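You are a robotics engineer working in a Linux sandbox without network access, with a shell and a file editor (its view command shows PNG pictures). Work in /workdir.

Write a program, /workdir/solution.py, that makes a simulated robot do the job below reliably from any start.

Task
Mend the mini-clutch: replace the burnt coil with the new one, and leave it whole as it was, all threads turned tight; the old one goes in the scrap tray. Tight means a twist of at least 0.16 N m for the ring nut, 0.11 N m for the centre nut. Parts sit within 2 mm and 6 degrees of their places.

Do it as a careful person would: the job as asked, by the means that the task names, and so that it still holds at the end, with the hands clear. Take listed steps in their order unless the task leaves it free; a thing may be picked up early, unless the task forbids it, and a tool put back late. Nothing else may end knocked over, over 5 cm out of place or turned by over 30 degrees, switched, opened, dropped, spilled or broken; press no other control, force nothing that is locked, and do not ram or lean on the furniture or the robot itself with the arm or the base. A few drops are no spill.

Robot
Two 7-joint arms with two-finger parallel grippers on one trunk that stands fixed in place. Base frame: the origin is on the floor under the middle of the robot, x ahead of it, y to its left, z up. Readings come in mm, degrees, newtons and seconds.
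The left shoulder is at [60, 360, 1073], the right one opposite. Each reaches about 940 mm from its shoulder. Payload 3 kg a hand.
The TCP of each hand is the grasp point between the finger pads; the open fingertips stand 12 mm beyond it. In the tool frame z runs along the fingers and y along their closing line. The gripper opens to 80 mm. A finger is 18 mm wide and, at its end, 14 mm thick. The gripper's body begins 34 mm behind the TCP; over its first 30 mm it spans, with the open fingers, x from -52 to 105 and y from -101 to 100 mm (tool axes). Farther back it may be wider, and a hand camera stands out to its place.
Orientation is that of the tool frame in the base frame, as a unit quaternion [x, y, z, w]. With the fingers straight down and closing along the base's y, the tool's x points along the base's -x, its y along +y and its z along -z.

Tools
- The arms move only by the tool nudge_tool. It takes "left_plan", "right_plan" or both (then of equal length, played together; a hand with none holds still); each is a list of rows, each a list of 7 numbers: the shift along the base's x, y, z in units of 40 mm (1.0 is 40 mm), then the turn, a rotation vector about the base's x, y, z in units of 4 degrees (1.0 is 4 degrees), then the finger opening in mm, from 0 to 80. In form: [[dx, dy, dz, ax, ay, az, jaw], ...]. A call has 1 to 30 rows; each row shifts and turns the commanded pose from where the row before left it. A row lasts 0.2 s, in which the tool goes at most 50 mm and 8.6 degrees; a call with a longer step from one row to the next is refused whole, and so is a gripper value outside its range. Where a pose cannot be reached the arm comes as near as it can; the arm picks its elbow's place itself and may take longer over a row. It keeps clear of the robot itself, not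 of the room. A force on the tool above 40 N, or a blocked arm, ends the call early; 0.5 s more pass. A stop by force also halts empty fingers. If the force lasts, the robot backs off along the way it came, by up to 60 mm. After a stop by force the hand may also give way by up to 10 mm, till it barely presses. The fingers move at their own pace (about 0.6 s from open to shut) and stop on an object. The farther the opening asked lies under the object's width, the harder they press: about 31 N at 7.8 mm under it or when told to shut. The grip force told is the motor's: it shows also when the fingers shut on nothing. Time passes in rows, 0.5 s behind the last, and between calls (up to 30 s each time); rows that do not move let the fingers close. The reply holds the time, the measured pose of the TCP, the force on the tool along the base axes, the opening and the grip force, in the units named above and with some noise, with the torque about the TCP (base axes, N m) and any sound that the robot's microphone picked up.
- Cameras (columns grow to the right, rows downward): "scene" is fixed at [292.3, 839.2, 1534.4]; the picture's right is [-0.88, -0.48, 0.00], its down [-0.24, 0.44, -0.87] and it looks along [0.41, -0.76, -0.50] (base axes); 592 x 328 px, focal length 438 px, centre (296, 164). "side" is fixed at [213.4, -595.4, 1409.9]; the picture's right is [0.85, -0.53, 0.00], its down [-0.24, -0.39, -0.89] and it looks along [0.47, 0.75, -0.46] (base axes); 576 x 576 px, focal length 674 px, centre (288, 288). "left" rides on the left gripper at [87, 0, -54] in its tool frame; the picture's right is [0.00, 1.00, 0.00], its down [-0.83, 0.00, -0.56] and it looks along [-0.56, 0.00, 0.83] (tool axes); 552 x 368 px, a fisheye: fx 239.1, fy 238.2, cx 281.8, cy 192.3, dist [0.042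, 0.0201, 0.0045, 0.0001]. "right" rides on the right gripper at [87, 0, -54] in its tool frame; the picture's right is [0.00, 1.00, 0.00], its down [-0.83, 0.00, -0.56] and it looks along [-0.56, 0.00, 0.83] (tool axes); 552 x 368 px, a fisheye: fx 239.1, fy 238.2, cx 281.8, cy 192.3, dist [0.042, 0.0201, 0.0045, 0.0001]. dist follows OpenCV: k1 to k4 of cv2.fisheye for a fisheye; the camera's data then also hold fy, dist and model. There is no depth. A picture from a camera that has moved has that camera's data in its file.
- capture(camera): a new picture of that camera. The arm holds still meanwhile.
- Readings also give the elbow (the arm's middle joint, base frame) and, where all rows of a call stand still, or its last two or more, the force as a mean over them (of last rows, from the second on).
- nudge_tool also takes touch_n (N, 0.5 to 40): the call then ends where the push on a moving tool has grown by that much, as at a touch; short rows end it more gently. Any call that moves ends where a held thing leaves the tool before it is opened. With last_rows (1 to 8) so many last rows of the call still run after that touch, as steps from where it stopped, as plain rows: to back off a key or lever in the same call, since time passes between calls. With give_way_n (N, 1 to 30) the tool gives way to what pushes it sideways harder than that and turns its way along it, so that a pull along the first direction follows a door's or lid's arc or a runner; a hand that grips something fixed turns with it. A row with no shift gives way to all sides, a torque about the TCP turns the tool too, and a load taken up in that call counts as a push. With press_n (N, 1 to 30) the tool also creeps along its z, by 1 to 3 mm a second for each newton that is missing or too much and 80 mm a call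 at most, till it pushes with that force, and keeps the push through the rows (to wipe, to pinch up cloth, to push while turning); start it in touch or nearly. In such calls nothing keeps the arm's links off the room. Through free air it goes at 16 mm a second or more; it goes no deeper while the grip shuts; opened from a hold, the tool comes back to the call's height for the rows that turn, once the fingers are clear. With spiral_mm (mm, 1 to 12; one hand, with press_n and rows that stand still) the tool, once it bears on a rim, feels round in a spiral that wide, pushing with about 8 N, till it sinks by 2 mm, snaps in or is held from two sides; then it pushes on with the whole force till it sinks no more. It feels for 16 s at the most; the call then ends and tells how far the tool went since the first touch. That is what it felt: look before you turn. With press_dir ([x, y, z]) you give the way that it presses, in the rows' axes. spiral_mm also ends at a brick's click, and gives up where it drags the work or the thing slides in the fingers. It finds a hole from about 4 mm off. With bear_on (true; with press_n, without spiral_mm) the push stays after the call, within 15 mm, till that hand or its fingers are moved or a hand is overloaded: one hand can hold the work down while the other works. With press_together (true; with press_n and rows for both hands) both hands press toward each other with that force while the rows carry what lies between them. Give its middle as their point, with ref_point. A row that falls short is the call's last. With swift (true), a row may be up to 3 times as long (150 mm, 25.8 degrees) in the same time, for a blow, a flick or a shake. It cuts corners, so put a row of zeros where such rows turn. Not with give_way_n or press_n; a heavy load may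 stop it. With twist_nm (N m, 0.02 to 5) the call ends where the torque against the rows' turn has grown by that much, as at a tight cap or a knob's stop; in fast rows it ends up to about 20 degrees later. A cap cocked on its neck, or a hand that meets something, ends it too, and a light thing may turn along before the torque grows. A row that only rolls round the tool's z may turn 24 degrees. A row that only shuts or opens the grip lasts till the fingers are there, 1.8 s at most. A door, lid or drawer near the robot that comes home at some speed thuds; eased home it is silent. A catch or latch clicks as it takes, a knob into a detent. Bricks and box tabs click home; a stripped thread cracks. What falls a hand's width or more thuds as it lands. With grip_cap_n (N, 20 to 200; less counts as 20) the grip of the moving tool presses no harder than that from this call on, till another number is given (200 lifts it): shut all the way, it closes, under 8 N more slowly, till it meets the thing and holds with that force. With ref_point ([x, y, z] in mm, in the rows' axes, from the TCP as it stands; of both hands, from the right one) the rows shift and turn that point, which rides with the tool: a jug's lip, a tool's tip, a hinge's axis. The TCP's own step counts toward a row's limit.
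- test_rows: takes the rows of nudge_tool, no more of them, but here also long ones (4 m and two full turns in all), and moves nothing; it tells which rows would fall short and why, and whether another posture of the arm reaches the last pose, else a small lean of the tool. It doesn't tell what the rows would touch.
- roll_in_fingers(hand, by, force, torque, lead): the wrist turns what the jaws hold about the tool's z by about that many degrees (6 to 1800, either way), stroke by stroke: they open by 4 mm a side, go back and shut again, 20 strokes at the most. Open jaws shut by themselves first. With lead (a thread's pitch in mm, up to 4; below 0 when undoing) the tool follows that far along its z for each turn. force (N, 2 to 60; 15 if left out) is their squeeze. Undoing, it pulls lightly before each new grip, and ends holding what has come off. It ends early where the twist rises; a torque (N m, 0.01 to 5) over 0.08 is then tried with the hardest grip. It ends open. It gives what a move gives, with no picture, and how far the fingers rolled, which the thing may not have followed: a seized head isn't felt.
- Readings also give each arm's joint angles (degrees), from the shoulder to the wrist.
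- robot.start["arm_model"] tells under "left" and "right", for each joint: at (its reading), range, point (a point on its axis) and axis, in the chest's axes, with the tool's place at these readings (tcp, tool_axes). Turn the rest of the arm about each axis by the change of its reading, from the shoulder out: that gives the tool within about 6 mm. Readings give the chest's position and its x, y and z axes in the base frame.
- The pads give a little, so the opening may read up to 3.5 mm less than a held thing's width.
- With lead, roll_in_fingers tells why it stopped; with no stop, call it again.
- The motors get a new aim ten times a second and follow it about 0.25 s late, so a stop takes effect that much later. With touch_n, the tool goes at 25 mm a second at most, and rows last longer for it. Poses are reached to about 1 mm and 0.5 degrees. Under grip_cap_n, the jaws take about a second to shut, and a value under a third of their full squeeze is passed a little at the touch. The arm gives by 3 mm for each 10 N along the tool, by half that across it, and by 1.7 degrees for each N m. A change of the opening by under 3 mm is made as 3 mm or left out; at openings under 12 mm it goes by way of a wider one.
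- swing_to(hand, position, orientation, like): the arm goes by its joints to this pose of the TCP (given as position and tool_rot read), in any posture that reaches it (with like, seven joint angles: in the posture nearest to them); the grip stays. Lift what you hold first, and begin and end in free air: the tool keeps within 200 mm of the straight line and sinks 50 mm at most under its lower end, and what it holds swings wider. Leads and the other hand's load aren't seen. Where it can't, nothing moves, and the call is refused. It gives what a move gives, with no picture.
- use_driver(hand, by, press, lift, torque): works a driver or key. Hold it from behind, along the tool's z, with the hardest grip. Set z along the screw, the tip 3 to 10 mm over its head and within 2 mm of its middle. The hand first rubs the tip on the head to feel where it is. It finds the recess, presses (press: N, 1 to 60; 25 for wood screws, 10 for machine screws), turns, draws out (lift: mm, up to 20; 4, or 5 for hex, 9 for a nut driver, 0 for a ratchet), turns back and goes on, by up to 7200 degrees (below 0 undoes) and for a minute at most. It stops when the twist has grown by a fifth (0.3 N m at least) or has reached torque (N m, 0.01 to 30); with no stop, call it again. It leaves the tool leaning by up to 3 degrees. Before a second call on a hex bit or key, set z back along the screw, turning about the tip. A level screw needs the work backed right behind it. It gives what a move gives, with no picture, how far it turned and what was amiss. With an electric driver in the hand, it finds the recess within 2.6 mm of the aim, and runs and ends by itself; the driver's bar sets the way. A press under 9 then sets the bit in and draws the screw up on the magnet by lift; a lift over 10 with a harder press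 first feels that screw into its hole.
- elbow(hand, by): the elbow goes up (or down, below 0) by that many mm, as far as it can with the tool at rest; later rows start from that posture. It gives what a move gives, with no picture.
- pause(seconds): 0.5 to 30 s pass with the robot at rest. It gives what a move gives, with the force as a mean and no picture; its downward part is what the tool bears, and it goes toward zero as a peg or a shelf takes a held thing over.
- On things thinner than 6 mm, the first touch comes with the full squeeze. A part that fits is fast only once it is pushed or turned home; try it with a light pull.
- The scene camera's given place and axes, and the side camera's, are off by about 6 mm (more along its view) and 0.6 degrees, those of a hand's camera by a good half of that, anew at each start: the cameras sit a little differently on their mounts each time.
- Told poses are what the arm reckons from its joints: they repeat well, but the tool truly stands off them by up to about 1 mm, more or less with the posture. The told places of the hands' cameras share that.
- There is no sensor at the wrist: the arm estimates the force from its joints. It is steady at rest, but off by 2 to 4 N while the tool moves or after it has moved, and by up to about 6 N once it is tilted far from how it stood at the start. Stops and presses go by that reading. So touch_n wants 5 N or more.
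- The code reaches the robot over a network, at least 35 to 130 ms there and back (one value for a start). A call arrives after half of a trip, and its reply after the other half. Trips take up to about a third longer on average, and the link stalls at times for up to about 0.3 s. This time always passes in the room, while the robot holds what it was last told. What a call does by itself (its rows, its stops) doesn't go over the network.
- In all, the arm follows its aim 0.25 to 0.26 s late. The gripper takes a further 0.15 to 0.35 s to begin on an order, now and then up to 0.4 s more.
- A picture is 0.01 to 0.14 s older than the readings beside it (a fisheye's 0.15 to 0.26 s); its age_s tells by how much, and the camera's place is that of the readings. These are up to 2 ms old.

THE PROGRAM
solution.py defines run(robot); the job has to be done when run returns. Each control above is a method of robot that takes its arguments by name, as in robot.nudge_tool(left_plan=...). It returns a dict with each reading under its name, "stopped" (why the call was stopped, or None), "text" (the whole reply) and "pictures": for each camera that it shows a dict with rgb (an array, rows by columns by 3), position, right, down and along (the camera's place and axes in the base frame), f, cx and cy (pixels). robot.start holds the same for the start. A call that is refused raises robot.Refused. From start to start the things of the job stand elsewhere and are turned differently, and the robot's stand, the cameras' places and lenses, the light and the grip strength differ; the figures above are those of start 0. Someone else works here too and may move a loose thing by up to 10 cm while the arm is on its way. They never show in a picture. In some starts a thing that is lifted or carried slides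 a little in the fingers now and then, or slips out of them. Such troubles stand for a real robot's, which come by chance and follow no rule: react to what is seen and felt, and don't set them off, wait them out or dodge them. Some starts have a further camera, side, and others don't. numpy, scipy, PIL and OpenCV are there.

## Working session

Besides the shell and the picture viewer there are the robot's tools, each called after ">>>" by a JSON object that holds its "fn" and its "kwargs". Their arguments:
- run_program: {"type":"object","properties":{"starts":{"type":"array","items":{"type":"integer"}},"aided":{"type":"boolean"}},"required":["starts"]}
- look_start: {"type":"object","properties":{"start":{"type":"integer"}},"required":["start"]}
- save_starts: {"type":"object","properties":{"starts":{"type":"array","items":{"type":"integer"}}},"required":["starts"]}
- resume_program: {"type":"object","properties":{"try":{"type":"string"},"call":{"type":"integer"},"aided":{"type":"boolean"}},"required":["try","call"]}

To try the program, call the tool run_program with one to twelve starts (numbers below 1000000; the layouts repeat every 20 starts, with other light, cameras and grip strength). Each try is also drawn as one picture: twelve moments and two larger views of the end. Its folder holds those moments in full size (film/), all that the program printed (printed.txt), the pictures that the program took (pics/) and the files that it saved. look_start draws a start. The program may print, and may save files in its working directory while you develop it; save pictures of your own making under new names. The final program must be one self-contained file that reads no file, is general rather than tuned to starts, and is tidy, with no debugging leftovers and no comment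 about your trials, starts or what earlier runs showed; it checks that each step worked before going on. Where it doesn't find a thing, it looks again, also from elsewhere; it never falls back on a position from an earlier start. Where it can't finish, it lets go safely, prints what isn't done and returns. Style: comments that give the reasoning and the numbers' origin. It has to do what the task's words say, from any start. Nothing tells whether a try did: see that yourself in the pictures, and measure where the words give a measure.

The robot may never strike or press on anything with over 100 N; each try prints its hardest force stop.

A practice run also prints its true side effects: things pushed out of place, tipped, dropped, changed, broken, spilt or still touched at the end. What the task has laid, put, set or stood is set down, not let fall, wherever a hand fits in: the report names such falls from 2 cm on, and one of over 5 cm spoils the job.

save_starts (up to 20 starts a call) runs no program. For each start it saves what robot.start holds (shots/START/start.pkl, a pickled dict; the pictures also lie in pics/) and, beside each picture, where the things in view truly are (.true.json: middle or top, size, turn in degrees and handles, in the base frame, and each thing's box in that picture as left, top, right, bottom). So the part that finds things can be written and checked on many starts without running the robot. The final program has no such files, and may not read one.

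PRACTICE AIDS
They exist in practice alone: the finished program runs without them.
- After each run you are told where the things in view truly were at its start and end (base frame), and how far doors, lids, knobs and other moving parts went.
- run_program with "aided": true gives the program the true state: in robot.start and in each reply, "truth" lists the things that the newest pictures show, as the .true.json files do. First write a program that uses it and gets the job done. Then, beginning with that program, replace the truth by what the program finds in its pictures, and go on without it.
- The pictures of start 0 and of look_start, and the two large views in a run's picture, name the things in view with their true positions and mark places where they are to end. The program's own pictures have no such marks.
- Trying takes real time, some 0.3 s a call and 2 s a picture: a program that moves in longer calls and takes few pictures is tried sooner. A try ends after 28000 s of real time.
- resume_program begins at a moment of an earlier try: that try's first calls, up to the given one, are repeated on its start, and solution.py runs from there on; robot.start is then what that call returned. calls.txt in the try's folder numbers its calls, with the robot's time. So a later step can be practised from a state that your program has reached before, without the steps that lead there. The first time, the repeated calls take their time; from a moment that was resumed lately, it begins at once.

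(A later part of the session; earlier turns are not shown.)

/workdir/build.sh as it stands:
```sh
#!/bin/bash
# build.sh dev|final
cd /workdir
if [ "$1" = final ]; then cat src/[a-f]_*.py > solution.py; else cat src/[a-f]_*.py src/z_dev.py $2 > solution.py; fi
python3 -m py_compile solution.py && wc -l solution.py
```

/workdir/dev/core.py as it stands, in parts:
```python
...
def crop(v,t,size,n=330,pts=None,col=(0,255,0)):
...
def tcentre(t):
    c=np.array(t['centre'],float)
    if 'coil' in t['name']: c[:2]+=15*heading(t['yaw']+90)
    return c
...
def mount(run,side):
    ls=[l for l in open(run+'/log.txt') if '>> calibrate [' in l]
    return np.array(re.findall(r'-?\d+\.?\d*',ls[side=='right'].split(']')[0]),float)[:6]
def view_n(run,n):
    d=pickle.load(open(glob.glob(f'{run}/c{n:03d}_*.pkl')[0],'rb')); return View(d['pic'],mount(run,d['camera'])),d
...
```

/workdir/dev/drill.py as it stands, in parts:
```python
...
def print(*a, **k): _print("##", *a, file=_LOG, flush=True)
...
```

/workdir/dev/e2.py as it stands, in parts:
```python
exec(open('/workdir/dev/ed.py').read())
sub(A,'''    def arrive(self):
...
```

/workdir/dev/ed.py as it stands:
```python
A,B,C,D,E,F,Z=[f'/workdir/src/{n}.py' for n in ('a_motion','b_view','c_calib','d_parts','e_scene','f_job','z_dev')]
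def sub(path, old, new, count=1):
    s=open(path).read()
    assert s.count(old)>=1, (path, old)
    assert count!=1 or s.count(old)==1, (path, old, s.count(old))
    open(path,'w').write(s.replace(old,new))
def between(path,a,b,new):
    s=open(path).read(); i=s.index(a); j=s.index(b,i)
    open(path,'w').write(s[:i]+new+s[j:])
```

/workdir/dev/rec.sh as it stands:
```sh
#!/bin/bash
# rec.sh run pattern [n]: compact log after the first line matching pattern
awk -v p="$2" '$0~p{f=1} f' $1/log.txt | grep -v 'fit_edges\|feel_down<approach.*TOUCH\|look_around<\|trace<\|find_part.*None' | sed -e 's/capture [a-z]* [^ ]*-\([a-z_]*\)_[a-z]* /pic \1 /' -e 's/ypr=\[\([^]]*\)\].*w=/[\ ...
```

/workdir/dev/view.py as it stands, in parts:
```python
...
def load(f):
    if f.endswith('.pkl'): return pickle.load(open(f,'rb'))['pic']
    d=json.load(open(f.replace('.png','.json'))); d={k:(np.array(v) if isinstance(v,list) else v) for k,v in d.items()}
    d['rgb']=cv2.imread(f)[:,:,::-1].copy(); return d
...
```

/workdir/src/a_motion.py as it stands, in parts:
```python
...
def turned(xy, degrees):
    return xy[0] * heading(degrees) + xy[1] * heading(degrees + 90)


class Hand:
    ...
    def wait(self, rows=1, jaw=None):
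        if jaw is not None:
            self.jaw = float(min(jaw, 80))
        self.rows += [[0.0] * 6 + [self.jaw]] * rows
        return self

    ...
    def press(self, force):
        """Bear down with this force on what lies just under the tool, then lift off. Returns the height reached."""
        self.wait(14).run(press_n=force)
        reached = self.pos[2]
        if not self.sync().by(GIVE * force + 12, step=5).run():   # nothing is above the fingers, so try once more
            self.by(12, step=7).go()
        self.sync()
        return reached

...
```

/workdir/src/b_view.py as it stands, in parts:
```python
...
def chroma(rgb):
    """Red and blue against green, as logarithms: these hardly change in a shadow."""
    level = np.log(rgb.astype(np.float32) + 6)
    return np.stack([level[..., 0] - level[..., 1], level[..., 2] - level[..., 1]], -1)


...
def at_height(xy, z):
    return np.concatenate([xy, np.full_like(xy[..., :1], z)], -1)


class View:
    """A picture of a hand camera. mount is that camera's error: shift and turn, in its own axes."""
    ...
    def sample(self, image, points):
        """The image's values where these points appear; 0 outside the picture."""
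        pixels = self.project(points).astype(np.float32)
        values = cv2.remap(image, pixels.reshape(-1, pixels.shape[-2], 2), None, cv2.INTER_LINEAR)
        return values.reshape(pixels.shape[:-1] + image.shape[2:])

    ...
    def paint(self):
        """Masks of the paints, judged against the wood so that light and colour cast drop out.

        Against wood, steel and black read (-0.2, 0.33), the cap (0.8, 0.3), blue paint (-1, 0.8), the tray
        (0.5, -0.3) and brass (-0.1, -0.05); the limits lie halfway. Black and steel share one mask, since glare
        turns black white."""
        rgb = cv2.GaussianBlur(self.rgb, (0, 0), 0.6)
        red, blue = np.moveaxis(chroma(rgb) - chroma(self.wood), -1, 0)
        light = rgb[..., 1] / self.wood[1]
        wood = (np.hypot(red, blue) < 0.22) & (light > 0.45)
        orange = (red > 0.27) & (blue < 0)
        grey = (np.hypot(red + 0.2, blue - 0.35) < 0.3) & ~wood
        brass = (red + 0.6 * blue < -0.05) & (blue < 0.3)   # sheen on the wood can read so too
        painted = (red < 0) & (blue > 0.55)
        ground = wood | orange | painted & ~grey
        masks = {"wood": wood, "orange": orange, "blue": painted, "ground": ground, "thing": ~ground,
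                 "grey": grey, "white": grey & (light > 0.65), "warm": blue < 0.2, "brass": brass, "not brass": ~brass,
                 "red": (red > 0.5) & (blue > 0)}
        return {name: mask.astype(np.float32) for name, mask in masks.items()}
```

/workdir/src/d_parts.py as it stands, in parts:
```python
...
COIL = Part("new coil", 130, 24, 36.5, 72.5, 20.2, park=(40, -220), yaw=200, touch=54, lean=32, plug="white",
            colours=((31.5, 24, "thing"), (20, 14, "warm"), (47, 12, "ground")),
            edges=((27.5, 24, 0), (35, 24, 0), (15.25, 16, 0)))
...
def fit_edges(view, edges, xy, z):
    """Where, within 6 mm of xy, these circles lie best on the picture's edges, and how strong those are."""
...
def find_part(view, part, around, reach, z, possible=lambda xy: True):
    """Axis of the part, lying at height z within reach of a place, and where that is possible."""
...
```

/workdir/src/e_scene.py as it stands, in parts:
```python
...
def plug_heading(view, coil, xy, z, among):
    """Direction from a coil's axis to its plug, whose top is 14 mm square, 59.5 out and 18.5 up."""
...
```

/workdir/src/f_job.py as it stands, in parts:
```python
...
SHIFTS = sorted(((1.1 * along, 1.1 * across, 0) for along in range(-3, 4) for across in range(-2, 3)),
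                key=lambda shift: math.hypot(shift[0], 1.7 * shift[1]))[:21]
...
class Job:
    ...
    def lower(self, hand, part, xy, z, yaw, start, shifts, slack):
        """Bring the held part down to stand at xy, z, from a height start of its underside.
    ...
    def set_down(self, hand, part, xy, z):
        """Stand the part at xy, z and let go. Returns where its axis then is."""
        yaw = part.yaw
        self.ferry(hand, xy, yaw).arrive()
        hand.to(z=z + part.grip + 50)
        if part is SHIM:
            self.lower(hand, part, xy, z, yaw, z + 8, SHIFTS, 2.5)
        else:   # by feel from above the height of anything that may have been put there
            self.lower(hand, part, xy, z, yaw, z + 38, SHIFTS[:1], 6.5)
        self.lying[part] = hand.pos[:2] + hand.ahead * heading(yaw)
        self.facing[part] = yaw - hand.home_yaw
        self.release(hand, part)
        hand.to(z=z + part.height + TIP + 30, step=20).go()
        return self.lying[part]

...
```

```bash
cd /workdir && dev/rec.sh runs/068_start127 'CARRY new' 70 | grep -v "settle<" | cut -c1-160 | head -44; grep "search new" runs/068_start127/log.txt
```

```text
 >> CARRY new coil
276 approach<pick_from_table newcoil r jaw=80 p=[775.0, -70.1, 1102.8] [179.7 32. -0.1] w=80.0 
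277 feel_down<approach newcoil r jaw=80 {'touch_n': 8} p=[775.0, -70.0, 956.6] [179.7 32. -0.1] w=80.0 
278 feel_down<approach newcoil r jaw=80 {'touch_n': 8} p=[775.0, -70.5, 902.1] [179.7 32. -0.1] w=80.0 
 >> approach new coil yaw 180
279 look_closely<pick_from_table newcoil r jaw=80 p=[774.8, -70.1, 907.4] [179.7 32. -0.2] w=80.0 
280 pic look_closely []
## the new coil is not where it was; trying again
283 pic look_around []
 >> find_part new coil [ 827.25 -157.55]
285 pic look_around []
 >> find_part new coil [ 827.35 -158.35]
 >> plug_heading 35.599999999999945
 >> search new coil [ 827.35 -158.35]
## the hand has no room at the new coil; trying again
288 pic look_around []
 >> find_part new coil [ 827.8 -158.35]
290 pic look_around []
 >> find_part new coil [ 828. -159.2]
 >> plug_heading 10.199999999999985
 >> search new coil [ 828. -159.2]
## the hand has no room at the new coil; trying again
293 pic look_around []
 >> find_part new coil [ 827.35 -157.65]
295 pic look_around []
 >> find_part new coil [ 827.9 -159.3]
 >> plug_heading 152.19999999999993
 >> search new coil [ 827.9 -159.3]
296 approach<pick_from_table newcoil r jaw=80 p=[822.1, -160.1, 1102.3] [-179.8 32. 0.4] w=80.0 
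297 feel_down<approach newcoil r jaw=80 {'touch_n': 8} p=[821.6, -158.7, 956.1] [-179.8 32. 0.3] w=80.0 
298 feel_down<approach newcoil r jaw=80 {'touch_n': 8} p=[821.5, -158.9, 901.7] [-179.8 32. 0.3] w=80.0 
 >> approach new coil yaw 180
299 look_closely<pick_from_table newcoil r jaw=80 p=[821.9, -159.9, 907.7] [-179.8 32. 0.3] w=80.0 
300 pic look_closely []
 >> find_part new coil [ 826.95 -158.25]
 >> plug_heading 152.39999999999995
301 look_closely<pick_from_table newcoil r jaw=80 p=[821.3, -158.6, 907.7] [-179.8 32. 0.3] w=80.0 
302 pic look_closely []
 >> find_part new coil [ 826.95 -158.15]
 >> plug_heading 152.39999999999995
305 feel_down<grasp newcoil r jaw=80 {'touch_n': 7} p=[820.6, -158.0, 860.8] [-179.8 32. 0.3] w=80.0 
306 shut<clasp newcoil r jaw=0 {'grip_cap_n': 200} p=[820.5, -157.9, 860.9] [-179.8 32. 0.3] w=72.6 
 >> grasp new coil ahead -6.45 w 72.6
307 pick_from_table<newcoil r jaw=0 p=[820.3, -157.7, 911.4] [-179.8 31.9 0.4] w=72.6 
241 t=490.0 look_around<search newcoil r n=7 d=[123.6  44.5   0. ] jaw=80  p=[740.2, -60.0, 1102.8] ypr=[-159.8   32.1    0. ] F=[2.6, 1.1, 0.3] T=0.07 w=80.0 g=0.1  
243 t=492.0 look_around<search newcoil r n=6 d=[  0. -90.   0.] jaw=80  p=[739.9, -150.0, 1102.9] ypr=[-159.8   32.1    0.2] F=[3.5, 2.6, 0.7] T=0.0 w=80.0 g=0.1  
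245 t=494.2 look_around<search newcoil r n=7 d=[-70.  90.   0.] jaw=80  p=[670.1, -59.9, 1102.7] ypr=[-159.8   32.1    0.2] F=[2.0, 0.8, -0.4] T=-0.05 w=80.0 g=0.2  
   >> search new coil [781.05 -70.35]
282 t=564.9 look_around<search newcoil r n=12 d=[  0.    0.  195.7] jaw=80  p=[773.9, -70.2, 1103.4] ypr=[-160.    31.9   -0. ] F=[0.9, 0.9, 1.0] T=0.0 w=80.0 g=0.1  
284 t=566.9 look_around<search newcoil r n=6 d=[  0. -90.   0.] jaw=80  p=[773.7, -160.1, 1103.1] ypr=[-160.    31.9   -0. ] F=[1.9, 2.0, 0.4] T=-0.16 w=80.0 g=0.3  
   >> search new coil [ 827.35 -158.35]
287 t=570.2 look_around<search newcoil r n=5 d=[53.6  1.8  0. ] jaw=80  p=[827.8, -158.7, 1103.5] ypr=[-160.    31.9   -0. ] F=[0.1, 0.6, -0.4] T=-0.14 w=80.0 g=0.0  
289 t=572.2 look_around<search newcoil r n=6 d=[  0. -90.   0.] jaw=80  p=[827.3, -248.1, 1103.7] ypr=[-160.    31.8   -0. ] F=[1.8, 1.4, -2.5] T=-0.1 w=80.0 g=0.1  
   >> search new coil [ 828.  -159.2]
292 t=575.7 look_around<search newcoil r n=6 d=[ 0.7 88.9 -0.6] jaw=80  p=[828.6, -159.4, 1102.4] ypr=[-160.    31.8   -0. ] F=[2.8, 1.0, 0.6] T=0.03 w=80.0 g=0.1  
294 t=577.7 look_around<search newcoil r n=6 d=[  0. -90.   0.] jaw=80  p=[828.3, -249.4, 1102.7] ypr=[-160.1   31.9    0.1] F=[3.8, 0.9, 0.4] T=0.05 w=80.0 g=0.1  
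   >> search new coil [ 827.9 -159.3]
```

```bash
cd /workdir && grep -A4 -B3 "^250 t=" runs/068_start130/log.txt | cut -c1-420; for r in runs/06[78]_*; do echo $(grep "top_of .* coil" $r/log.txt | awk '{print $NF}'); done | tr '\n' '|'; cat > /tmp/p.py <<'E'
exec(open('/workdir/dev/core.py').read())
ims=[]
for n in (283,285,290,295):
    v,d=view_n('runs/068_start127',n); ims.append(crop(v,[827.5,-158.5,855],220,330))
cv2.imwrite('/tmp/up.png',np.concatenate(ims,1)[...,::-1])
E
python3 /tmp/p.py
```

```text
247 t=490.8 arrive<top_of burntcoil r n=3 d=[-0.2 -0.3  0. ] jaw=54  p=[713.5, 87.5, 1074.5] ypr=[-150.3   32.2   -0. ] F=[-0.3, 2.1, -0.3] T=-0.19 w=53.8 g=0.1  
248 t=495.3 feel_down<top_of burntcoil r n=20 d=[  0.    0.  -58.3] jaw=54 {'touch_n': 6} p=[713.1, 87.0, 1016.7] ypr=[-150.3   32.2    0.1] F=[2.0, 2.6, -1.4] T=-0.12 w=53.8 g=0.0  
249 t=497.4 top_of<find_coil burntcoil r n=9 d=[  0.   0. -17.] jaw=54 {'touch_n': 6} p=[713.5, 86.7, 1009.1] ypr=[-150.3   32.2   -0. ] F=[0.1, 1.5, -1.9] T=-0.08 w=53.8 g=0.0 TOUCH 
250 t=498.6 press<top_of burntcoil r n=14 d=[0. 0. 0.] jaw=54 {'press_n': 8} p=[716.6, 88.3, 1009.3] ypr=[-150.3   32.5   -0.1] F=[0.9, 1.6, -0.9] T=0.01 w=53.8 g=0.1 stopped in row 4 (right hand): the force on the tool passed its limit at 40 N (the readings are from after the stop); the commanded pose is now the me ['stops so far: 1, the hardest at 40 N']
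251 t=500.1 press<top_of burntcoil r n=4 d=[ 0.   0.  17.6] jaw=54  p=[716.4, 88.0, 1026.4] ypr=[-150.3   32.5   -0.1] F=[-1.5, 1.1, -2.2] T=-0.21 w=53.8 g=0.1  ['stops so far: 1, the hardest at 40 N']
   >> top_of burnt coil 0.13
   >> CARRY burnt coil
252 t=501.6 arrive<pick_from_shaft burntcoil r n=5 d=[-2.4 -1.5 76.1] jaw=54  p=[714.6, 86.9, 1103.0] ypr=[-150.2   32.    -0. ] F=[0.9, 1.7, -2.6] T=-0.04 w=53.8 g=0.1  ['stops so far: 1, the hardest at 40 N']
0.13 0.0|0.33 0.0|-0.27 -0.1|0.73 0.2|-0.67 -0.1|-0.37 -0.3|-0.17 0.1|-0.27 -0.1|0.33 0.2|0.53 -0.3|-0.07 0.1|-0.77 0.0|-0.37 -0.1|0.33 0.2|0.43 0.0|-0.37 0.0|0.23 -0.2|-0.07 0.0|0.13 0.0|-0.87 0.0|-0.27 0.1|0.83 0.0|-0.17 -0.1|-0.27 0.2|
```

View /tmp/up.png

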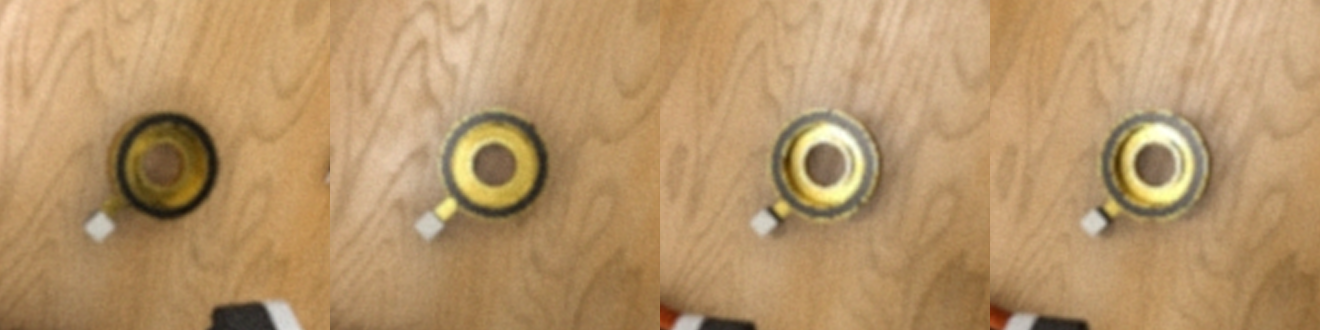

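```bash
cd /workdir && cat > /tmp/pl.py <<'E'
exec(open('/workdir/dev/core.py').read())
data=[]
for run in sorted(glob.glob('runs/0[3-6]*_*')):
    if not os.path.exists(run+'/log.txt'): continue
    try: m=mount(run,'right')
    except Exception: continue
    fs=[f for f in sorted(glob.glob(run+'/c*newcoil.pkl')) if 'look_at_shaft' not in f]
    txt=open(run+'/log.txt').read()
    close=re.findall(r'look_closely_newcoil.*\n(?:.*fit_edges.*\n)*.*find_part new coil \[ *(\S+) +([-\d.]+) *\]\n.*plug_heading (\S+)',txt)
    k=0
    for f in fs:
        d=pickle.load(open(f,'rb'))
        if d['camera']!='right': continue
        t=[t for t in d.get('truth',[]) if t['name']=='new coil']
        if t:
            t=t[0]
            if t['centre'][2]>853 or (t.get('tilt') or 0)>3: continue
            xy=tcentre(t)[:2]; h=t['yaw']-90
        elif close and close[-1][2]!='None' and run[5:8] in('047','052','067','068'):
            xy=np.array(close[-1][:2],float); h=float(close[-1][2])
        else: continue
        v=View(d['pic'],m)
        got=find_part(v,COIL,xy,10,840)
        if got is None: continue
        data.append((run,os.path.basename(f)[:4],d['pic'],m,got,h)); k+=1
        if k>=9: break
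pickle.dump(data,open('/tmp/pld.pk','wb')); print(len(data))
E
python3 /tmp/pl.py; cat > /tmp/pl2.py <<'E'
exec(open('/workdir/dev/core.py').read())
data=pickle.load(open('/tmp/pld.pk','rb'))
among=np.arange(0,360.)
def share(view,image,xy,sideways):
    points=np.array([[turned(spot,a) for spot in itertools.product((55,58,61,64),sideways)] for a in among]) if sideways not in C_ else C_[sideways]
    C_[sideways]=points
    return view.sample(image,at_height(points+xy,858.5)).mean(1)
C_={}
res={}
for run,n,pic,m,xy,h in data:
    v=View(pic,m); rgb=cv2.GaussianBlur(v.rgb,(0,0),0.6); red,blue=np.moveaxis(chroma(rgb)-chroma(v.wood),-1,0)
    W=v.paint['white']
    for name,im in (('now',W),('w.3',W*np.clip(blue/0.3,0,1)),('w.15-.3',W*np.clip((blue-.15)/0.15,0,1)),('>.2',W*(blue>.2)),('>.25',W*(blue>.25))):
        im=im.astype(np.float32)
        fit=share(v,im,xy,(-5,0,5))-share(v,im,xy,(-17,17))
        err=abs((among-h+180)%360-180)
        r=res.setdefault(name,dict(ok=0,none=0,wrong=[]))
        if fit.max()<.45: r['none']+=1
        elif err[fit.argmax()]<10: r['ok']+=1
        else: r['wrong'].append((run[5:],n,round(float(fit.max()),2),round(float(fit[err<10].max()),2)))
for k,r in res.items(): print(k,r['ok'],r['none'],len(r['wrong']),r['wrong'][:14])
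E
python3 /tmp/pl2.py
```

```text
567
now 560 2 5 [('036_start51', 'c257', 1.0, 0.38), ('068_start127', 'c285', 1.0, 1.0), ('068_start127', 'c288', 1.0, 1.0), ('068_start127', 'c290', 1.0, 1.0), ('068_start127', 'c293', 1.0, 1.0)]
w.3 563 2 2 [('036_start51', 'c257', 1.0, 0.38), ('043_start57', 'c278', 0.95, 0.91)]
w.15-.3 563 2 2 [('036_start51', 'c257', 1.0, 0.39), ('043_start57', 'c278', 0.95, 0.82)]
>.2 561 2 4 [('036_start51', 'c257', 1.0, 0.38), ('068_start127', 'c285', 1.0, 1.0), ('068_start127', 'c288', 1.0, 1.0), ('068_start127', 'c290', 1.0, 1.0)]
>.25 562 3 2 [('036_start51', 'c257', 1.0, 0.44), ('053_start3', 'c193', 0.83, 0.78)]
```

```bash
cd /workdir && cat > /tmp/sh.py <<'E'
exec(open('/workdir/dev/core.py').read())
out=[]
for run in sorted(glob.glob('runs/047_*')+glob.glob('runs/052_*')+glob.glob('runs/06[78]_*')):
    fs=sorted(glob.glob(run+'/c*look_at_shaft_newcoil.pkl')); 
    if not fs: continue
    st=pickle.load(open(sorted(glob.glob(run+'/state*newcoil*'))[-1],'rb'))
    v=View(pickle.load(open(fs[-1],'rb'))['pic'],st['hands'][1][0])
    h=plug_heading(v,COIL,st['hands'][1][1],st['table']+130,st['turn']+180+np.arange(-60,60))
    out.append(None if h is None else round(h-180-st['turn'],1))
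print(out)
E
python3 /tmp/sh.py; cat > /tmp/e.py <<'E'
exec(open('/workdir/dev/ed.py').read())
sub(B,'''        masks = {"wood": wood, "orange": orange, "blue": painted, "ground": ground, "thing": ~ground,
                 "grey": grey, "white": grey & (light > 0.65), "warm": blue < 0.2, "brass": brass, "not brass": ~brass,
''','''        white = (grey & (light > 0.65)) * np.clip(blue / 0.3, 0, 1)   # graded, as sheen on the wood comes close
        masks = {"wood": wood, "orange": orange, "blue": painted, "ground": ground, "thing": ~ground,
                 "grey": grey, "white": white, "warm": blue < 0.2, "brass": brass, "not brass": ~brass,
''')
sub(A,'''        self.wait(14).run(press_n=force)
''','''        for _ in range(3):   # a jolt at the touch can end the call before the force has settled
            if self.wait(14).run(press_n=force):
                break
''')
sub(F,'''        else:   # by feel from above the height of anything that may have been put there
            self.lower(hand, part, xy, z, yaw, z + 38, SHIFTS[:1], 6.5)
''','''        else:   # by feel from above anything that may have been put there; it may have slid half out of the jaws
            self.lower(hand, part, xy, z, yaw, z + 38, SHIFTS[:1], max(6.5, part.height / 2))
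''')
E
python3 /tmp/e.py; python3 /tmp/sh.py
```

```text
[np.float64(0.6), np.float64(0.2), np.float64(0.8), np.float64(-1.0), np.float64(-1.0), np.float64(-0.4), np.float64(-0.2), np.float64(-0.8), np.float64(-0.0), np.float64(0.8), np.float64(-0.2), np.float64(0.8), np.float64(0.8), np.float64(-0.2), np.float64(-0.2), np.float64(-0.2), np.float64(0.2), np.float64(0.6), np.float64(0.6), np.float64(0.4), np.float64(-1.4), np.float64(-0.0), np.float64(-0.8), np.float64(-0.6), np.float64(-1.4), np.float64(-0.8), np.float64(-1.0), np.float64(0.4), np.float64(0.2), np.float64(-1.6), np.float64(1.0), np.float64(-1.2), np.float64(-1.2), np.float64(0.4), np.float64(-1.6), np.float64(-0.4)]
[np.float64(0.6), np.float64(0.2), np.float64(0.8), np.float64(-1.0), np.float64(-1.0), np.float64(-0.4), np.float64(-0.2), np.float64(-0.8), np.float64(-0.0), np.float64(0.8), np.float64(-0.2), np.float64(0.8), np.float64(0.8), np.float64(-0.2), np.float64(-0.2), np.float64(-0.2), np.float64(0.2), np.float64(0.6), np.float64(0.6), np.float64(0.4), np.float64(-1.4), np.float64(-0.0), np.float64(-0.8), np.float64(-0.6), np.float64(-1.4), np.float64(-0.8), np.float64(-1.0), np.float64(0.4), np.float64(0.2), np.float64(-1.6), np.float64(1.0), np.float64(-1.2), np.float64(-1.2), np.float64(0.4), np.float64(-1.6), np.float64(-0.4)]
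```

```bash
cd /workdir && ./build.sh dev
```

```text
1518 solution.py
```

>>> {"fn": "run_program", "kwargs": {"starts": [136,137,138,139,140,141,142,143,144,145,146,147]}}

```text
start 136: the program ran to its end; ended at 1065 s after 530 calls; force stops 0; side effects: none; picture: runs/069_start136/film.png
truly, at the start (base frame, mm): new coil middle [772.0, -149.0, 852.0], turned -113.0 degrees; six-rib pulley middle [720.0, 90.0, 992.0], turned -90.0 degrees; clutch plate middle [720.0, 90.0, 1013.0], turned -90.0 degrees; dust cap middle [720.0, 90.0, 1036.0], turned -90.0 degrees; burnt coil middle [705.0, 90.0, 982.0], turned -90.0 degrees; scrap top [615.0, -140.0, 844.0], turned -90.0 degrees
truly, at the end (base frame, mm): new coil middle [706.0, 90.0, 982.0], turned -90.0 degrees; six-rib pulley middle [720.0, 90.0, 992.0], turned -90.0 degrees; clutch plate middle [720.0, 90.0, 1013.0], turned -91.0 degrees; dust cap middle [720.0, 90.0, 1036.0], turned -75.0 degrees; burnt coil middle [619.0, -141.0, 856.0], turned -101.0 degrees; scrap top [615.0, -140.0, 844.0], turned -90.0 degrees; scrap tray middle [615.0, -140.0, 855.0], turned -90.0 degrees
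truly, parts that move: spare ring pliers grip turns from 0 (shut) to 9 (open) degrees: -0 at the start, -0 to -0 on the way, -0 at the end
the dust cap is not where it was; trying again
The clutch is whole again with the new coil, and the burnt one is in the tray.

start 137: the program ran to its end; ended at 1109 s after 585 calls; force stops 0; side effects: none; picture: runs/069_start137/film.png
truly, at the start (base frame, mm): new coil middle [766.0, -151.0, 852.0], turned -91.0 degrees; six-rib pulley middle [720.0, 90.0, 992.0], turned -90.0 degrees; clutch plate middle [720.0, 90.0, 1013.0], turned -90.0 degrees; dust cap middle [720.0, 90.0, 1036.0], turned -90.0 degrees; burnt coil middle [705.0, 90.0, 982.0], turned -90.0 degrees; scrap top [615.0, -140.0, 844.0], turned -90.0 degrees
truly, at the end (base frame, mm): new coil middle [706.0, 90.0, 982.0], turned -90.0 degrees; six-rib pulley middle [720.0, 90.0, 992.0], turned -90.0 degrees; clutch plate middle [720.0, 90.0, 1013.0], turned -90.0 degrees; dust cap middle [720.0, 90.0, 1036.0], turned -92.0 degrees; burnt coil middle [619.0, -140.0, 856.0], turned -101.0 degrees; scrap top [615.0, -140.0, 844.0], turned -90.0 degrees; scrap tray middle [615.0, -140.0, 855.0], turned -90.0 degrees
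truly, parts that move: spare ring pliers grip turns from 0 (shut) to 9 (open) degrees: -0 at the start, -0 to -0 on the way, -0 at the end
the gap shim stands 3.2 mm off its seat; trying again
The clutch is whole again with the new coil, and the burnt one is in the tray.

start 138: the program ran to its end; ended at 1162 s after 575 calls; force stops 0; side effects: none; picture: runs/069_start138/film.png
truly, at the start (base frame, mm): new coil middle [783.0, 33.0, 852.0], turned -84.0 degrees; six-rib pulley middle [720.0, 190.0, 992.0], turned -90.0 degrees; clutch plate middle [720.0, 190.0, 1013.0], turned -90.0 degrees; dust cap middle [720.0, 190.0, 1036.0], turned -90.0 degrees; burnt coil middle [705.0, 190.0, 982.0], turned -90.0 degrees; scrap top [615.0, -40.0, 844.0], turned -90.0 degrees
truly, at the end (base frame, mm): new coil middle [706.0, 190.0, 982.0], turned -90.0 degrees; six-rib pulley middle [720.0, 190.0, 992.0], turned -90.0 degrees; clutch plate middle [720.0, 190.0, 1013.0], turned -90.0 degrees; dust cap middle [720.0, 190.0, 1036.0], turned -107.0 degrees; burnt coil middle [619.0, -40.0, 856.0], turned -100.0 degrees; scrap top [615.0, -40.0, 844.0], turned -90.0 degrees; scrap tray middle [615.0, -40.0, 855.0], turned -90.0 degrees
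truly, parts that move: spare ring pliers grip turns from 0 (shut) to 9 (open) degrees: -0 at the start, -0 to -0 on the way, -0 at the end
the dust cap slipped out of the fingers; trying again
the dust cap had tumbled; trying again
The clutch is whole again with the new coil, and the burnt one is in the tray.

start 139: the program ran to its end; ended at 1041 s after 509 calls; force stops 0; side effects: none; picture: runs/069_start139/film.png
truly, at the start (base frame, mm): new coil middle [759.0, -140.0, 852.0], turned -83.0 degrees; six-rib pulley middle [720.0, 90.0, 992.0], turned -90.0 degrees; clutch plate middle [720.0, 90.0, 1013.0], turned -90.0 degrees; dust cap middle [720.0, 90.0, 1036.0], turned -90.0 degrees; burnt coil middle [705.0, 90.0, 982.0], turned -90.0 degrees; scrap top [615.0, -140.0, 844.0], turned -90.0 degrees
truly, at the end (base frame, mm): new coil middle [706.0, 90.0, 982.0], turned -90.0 degrees; six-rib pulley middle [720.0, 90.0, 992.0], turned -90.0 degrees; clutch plate middle [720.0, 90.0, 1013.0], turned -90.0 degrees; dust cap middle [720.0, 90.0, 1036.0], turned -91.0 degrees; burnt coil middle [619.0, -141.0, 856.0], turned -101.0 degrees; scrap top [615.0, -140.0, 844.0], turned -90.0 degrees; scrap tray middle [615.0, -140.0, 855.0], turned -90.0 degrees
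truly, parts that move: spare ring pliers grip turns from 0 (shut) to 9 (open) degrees: -0 at the start, -0 to -0 on the way, -0 at the end
The clutch is whole again with the new coil, and the burnt one is in the tray.

start 140: the program ran to its end; ended at 1051 s after 526 calls; force stops 1, the hardest at 40 N; side effects: none; picture: runs/069_start140/film.png
truly, at the start (base frame, mm): new coil middle [782.0, -76.0, 852.0], turned -108.0 degrees; six-rib pulley middle [720.0, 140.0, 992.0], turned -90.0 degrees; clutch plate middle [720.0, 140.0, 1013.0], turned -90.0 degrees; dust cap middle [720.0, 140.0, 1036.0], turned -90.0 degrees; burnt coil middle [705.0, 140.0, 982.0], turned -90.0 degrees; scrap top [615.0, -90.0, 844.0], turned -90.0 degrees
truly, at the end (base frame, mm): new coil middle [706.0, 140.0, 982.0], turned -89.0 degrees; six-rib pulley middle [720.0, 140.0, 992.0], turned -90.0 degrees; clutch plate middle [720.0, 140.0, 1013.0], turned -90.0 degrees; dust cap middle [720.0, 140.0, 1036.0], turned -90.0 degrees; burnt coil middle [618.0, -90.0, 856.0], turned -102.0 degrees; scrap top [615.0, -90.0, 844.0], turned -90.0 degrees; scrap tray middle [615.0, -90.0, 855.0], turned -90.0 degrees
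truly, parts that move: spare ring pliers grip turns from 0 (shut) to 9 (open) degrees: -0 at the start, -0 to -0 on the way, -0 at the end
The clutch is whole again with the new coil, and the burnt one is in the tray.

start 141: the program ran to its end; ended at 1037 s after 516 calls; force stops 0; side effects: none; picture: runs/069_start141/film.png
truly, at the start (base frame, mm): new coil middle [791.0, -103.0, 852.0], turned -96.0 degrees; six-rib pulley middle [720.0, 90.0, 992.0], turned -90.0 degrees; clutch plate middle [720.0, 90.0, 1013.0], turned -90.0 degrees; dust cap middle [720.0, 90.0, 1036.0], turned -90.0 degrees; burnt coil middle [705.0, 90.0, 982.0], turned -90.0 degrees; scrap top [615.0, -140.0, 844.0], turned -90.0 degrees
truly, at the end (base frame, mm): new coil middle [706.0, 90.0, 982.0], turned -89.0 degrees; six-rib pulley middle [720.0, 90.0, 992.0], turned -90.0 degrees; clutch plate middle [720.0, 90.0, 1013.0], turned -91.0 degrees; dust cap middle [720.0, 90.0, 1036.0], turned -91.0 degrees; burnt coil middle [619.0, -141.0, 856.0], turned -101.0 degrees; scrap top [615.0, -140.0, 844.0], turned -90.0 degrees; scrap tray middle [615.0, -140.0, 855.0], turned -90.0 degrees
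truly, parts that move: spare ring pliers grip turns from 0 (shut) to 9 (open) degrees: -0 at the start, -0 to -0 on the way, -0 at the end
The clutch is whole again with the new coil, and the burnt one is in the tray.

start 142: the program ran to its end; ended at 1031 s after 525 calls; force stops 0; side effects: none; picture: runs/069_start142/film.png
truly, at the start (base frame, mm): new coil middle [783.0, -143.0, 852.0], turned -87.0 degrees; six-rib pulley middle [720.0, 90.0, 992.0], turned -90.0 degrees; clutch plate middle [720.0, 90.0, 1013.0], turned -90.0 degrees; dust cap middle [720.0, 90.0, 1036.0], turned -90.0 degrees; burnt coil middle [705.0, 90.0, 982.0], turned -90.0 degrees; scrap top [615.0, -140.0, 844.0], turned -90.0 degrees; scrap tray middle [615.0, -140.0, 855.0], turned -90.0 degrees
truly, at the end (base frame, mm): new coil middle [706.0, 90.0, 982.0], turned -90.0 degrees; six-rib pulley middle [720.0, 90.0, 992.0], turned -90.0 degrees; clutch plate middle [720.0, 90.0, 1013.0], turned -91.0 degrees; dust cap middle [720.0, 90.0, 1036.0], turned -91.0 degrees; burnt coil middle [619.0, -141.0, 856.0], turned -101.0 degrees; scrap top [615.0, -140.0, 844.0], turned -90.0 degrees; scrap tray middle [615.0, -140.0, 855.0], turned -90.0 degrees
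truly, parts that move: spare ring pliers grip turns from 0 (shut) to 9 (open) degrees: -0 at the start, -0 to -0 on the way, -0 at the end
the clutch plate is not where it was; trying again
The clutch is whole again with the new coil, and the burnt one is in the tray.

start 143: the program ran to its end; ended at 1073 s after 539 calls; force stops 0; side effects: none; picture: runs/069_start143/film.png
truly, at the start (base frame, mm): new coil middle [767.0, -63.0, 852.0], turned -81.0 degrees; six-rib pulley middle [720.0, 90.0, 992.0], turned -90.0 degrees; clutch plate middle [720.0, 90.0, 1013.0], turned -90.0 degrees; dust cap middle [720.0, 90.0, 1036.0], turned -90.0 degrees; burnt coil middle [705.0, 90.0, 982.0], turned -90.0 degrees; scrap top [615.0, -140.0, 844.0], turned -90.0 degrees; scrap tray middle [615.0, -140.0, 855.0], turned -90.0 degrees
truly, at the end (base frame, mm): new coil middle [706.0, 90.0, 982.0], turned -91.0 degrees; six-rib pulley middle [720.0, 90.0, 992.0], turned -90.0 degrees; clutch plate middle [720.0, 90.0, 1013.0], turned -91.0 degrees; dust cap middle [720.0, 90.0, 1036.0], turned -90.0 degrees; burnt coil middle [619.0, -141.0, 856.0], turned -100.0 degrees; scrap top [615.0, -140.0, 844.0], turned -90.0 degrees; scrap tray middle [615.0, -140.0, 855.0], turned -90.0 degrees
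truly, parts that move: spare ring pliers grip turns from 0 (shut) to 9 (open) degrees: -0 at the start, -0 to -0 on the way, -0 at the end
the pulley is not where it was; trying again
The clutch is whole again with the new coil, and the burnt one is in the tray.

start 144: the program ran to its end; ended at 1032 s after 522 calls; force stops 0; side effects: none; picture: runs/069_start144/film.png
truly, at the start (base frame, mm): new coil middle [770.0, -92.0, 852.0], turned -101.0 degrees; six-rib pulley middle [720.0, 90.0, 992.0], turned -90.0 degrees; clutch plate middle [720.0, 90.0, 1013.0], turned -90.0 degrees; dust cap middle [720.0, 90.0, 1036.0], turned -90.0 degrees; burnt coil middle [705.0, 90.0, 982.0], turned -90.0 degrees; scrap top [615.0, -140.0, 844.0], turned -90.0 degrees
truly, at the end (base frame, mm): new coil middle [706.0, 90.0, 982.0], turned -90.0 degrees; six-rib pulley middle [720.0, 90.0, 992.0], turned -90.0 degrees; clutch plate middle [720.0, 90.0, 1013.0], turned -90.0 degrees; dust cap middle [720.0, 90.0, 1036.0], turned -89.0 degrees; burnt coil middle [619.0, -141.0, 856.0], turned -100.0 degrees; scrap top [615.0, -140.0, 844.0], turned -90.0 degrees; scrap tray middle [615.0, -140.0, 855.0], turned -90.0 degrees
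truly, parts that move: spare ring pliers grip turns from 0 (shut) to 9 (open) degrees: -0 at the start, -0 to -0 on the way, -0 at the end
The clutch is whole again with the new coil, and the burnt one is in the tray.

start 145: the program ran to its end; ended at 1028 s after 524 calls; force stops 0; side effects: none; picture: runs/069_start145/film.png
truly, at the start (base frame, mm): new coil middle [773.0, -73.0, 852.0], turned -88.0 degrees; six-rib pulley middle [720.0, 90.0, 992.0], turned -90.0 degrees; clutch plate middle [720.0, 90.0, 1013.0], turned -90.0 degrees; dust cap middle [720.0, 90.0, 1036.0], turned -90.0 degrees; burnt coil middle [705.0, 90.0, 982.0], turned -90.0 degrees; scrap top [615.0, -140.0, 844.0], turned -90.0 degrees; scrap tray middle [615.0, -140.0, 855.0], turned -90.0 degrees
truly, at the end (base frame, mm): new coil middle [706.0, 90.0, 982.0], turned -91.0 degrees; six-rib pulley middle [720.0, 90.0, 992.0], turned -91.0 degrees; clutch plate middle [720.0, 90.0, 1013.0], turned -89.0 degrees; dust cap middle [720.0, 90.0, 1036.0], turned -90.0 degrees; burnt coil middle [619.0, -141.0, 856.0], turned -100.0 degrees; scrap top [615.0, -140.0, 844.0], turned -90.0 degrees; scrap tray middle [615.0, -140.0, 855.0], turned -90.0 degrees
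truly, parts that move: spare ring pliers grip turns from 0 (shut) to 9 (open) degrees: -0 at the start, -0 to -0 on the way, -0 at the end
The clutch is whole again with the new coil, and the burnt one is in the tray.

start 146: the program ran to its end; ended at 1025 s after 516 calls; force stops 0; side effects: none; picture: runs/069_start146/film.png
truly, at the start (base frame, mm): new coil middle [758.0, -65.0, 852.0], turned -91.0 degrees; six-rib pulley middle [720.0, 90.0, 992.0], turned -90.0 degrees; clutch plate middle [720.0, 90.0, 1013.0], turned -90.0 degrees; dust cap middle [720.0, 90.0, 1036.0], turned -90.0 degrees; burnt coil middle [705.0, 90.0, 982.0], turned -90.0 degrees; scrap top [615.0, -140.0, 844.0], turned -90.0 degrees
truly, at the end (base frame, mm): new coil middle [706.0, 90.0, 982.0], turned -89.0 degrees; six-rib pulley middle [720.0, 90.0, 992.0], turned -90.0 degrees; clutch plate middle [720.0, 90.0, 1013.0], turned -90.0 degrees; dust cap middle [720.0, 90.0, 1036.0], turned -90.0 degrees; burnt coil middle [619.0, -140.0, 856.0], turned -101.0 degrees; scrap top [615.0, -140.0, 844.0], turned -90.0 degrees; scrap tray middle [615.0, -140.0, 855.0], turned -90.0 degrees
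truly, parts that move: spare ring pliers grip turns from 0 (shut) to 9 (open) degrees: -0 at the start, -0 to -0 on the way, -0 at the end
The clutch is whole again with the new coil, and the burnt one is in the tray.

start 147: the program ran to its end; ended at 1047 s after 529 calls; force stops 0; side effects: none; picture: runs/069_start147/film.png
truly, at the start (base frame, mm): new coil middle [768.0, -64.0, 852.0], turned -116.0 degrees; six-rib pulley middle [720.0, 140.0, 992.0], turned -90.0 degrees; clutch plate middle [720.0, 140.0, 1013.0], turned -90.0 degrees; dust cap middle [720.0, 140.0, 1036.0], turned -90.0 degrees; burnt coil middle [705.0, 140.0, 982.0], turned -90.0 degrees; scrap top [615.0, -90.0, 844.0], turned -90.0 degrees
truly, at the end (base frame, mm): new coil middle [705.0, 140.0, 982.0], turned -90.0 degrees; six-rib pulley middle [720.0, 140.0, 992.0], turned -90.0 degrees; clutch plate middle [720.0, 140.0, 1013.0], turned -91.0 degrees; dust cap middle [720.0, 140.0, 1036.0], turned -90.0 degrees; burnt coil middle [619.0, -91.0, 856.0], turned -99.0 degrees; scrap top [615.0, -90.0, 844.0], turned -90.0 degrees; scrap tray middle [615.0, -90.0, 855.0], turned -90.0 degrees
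truly, parts that move: spare ring pliers grip turns from 0 (shut) to 9 (open) degrees: -0 at the start, -0 to -0 on the way, -0 at the end
the clutch plate is not where it was; trying again
The clutch is whole again with the new coil, and the burnt one is in the tray.
```

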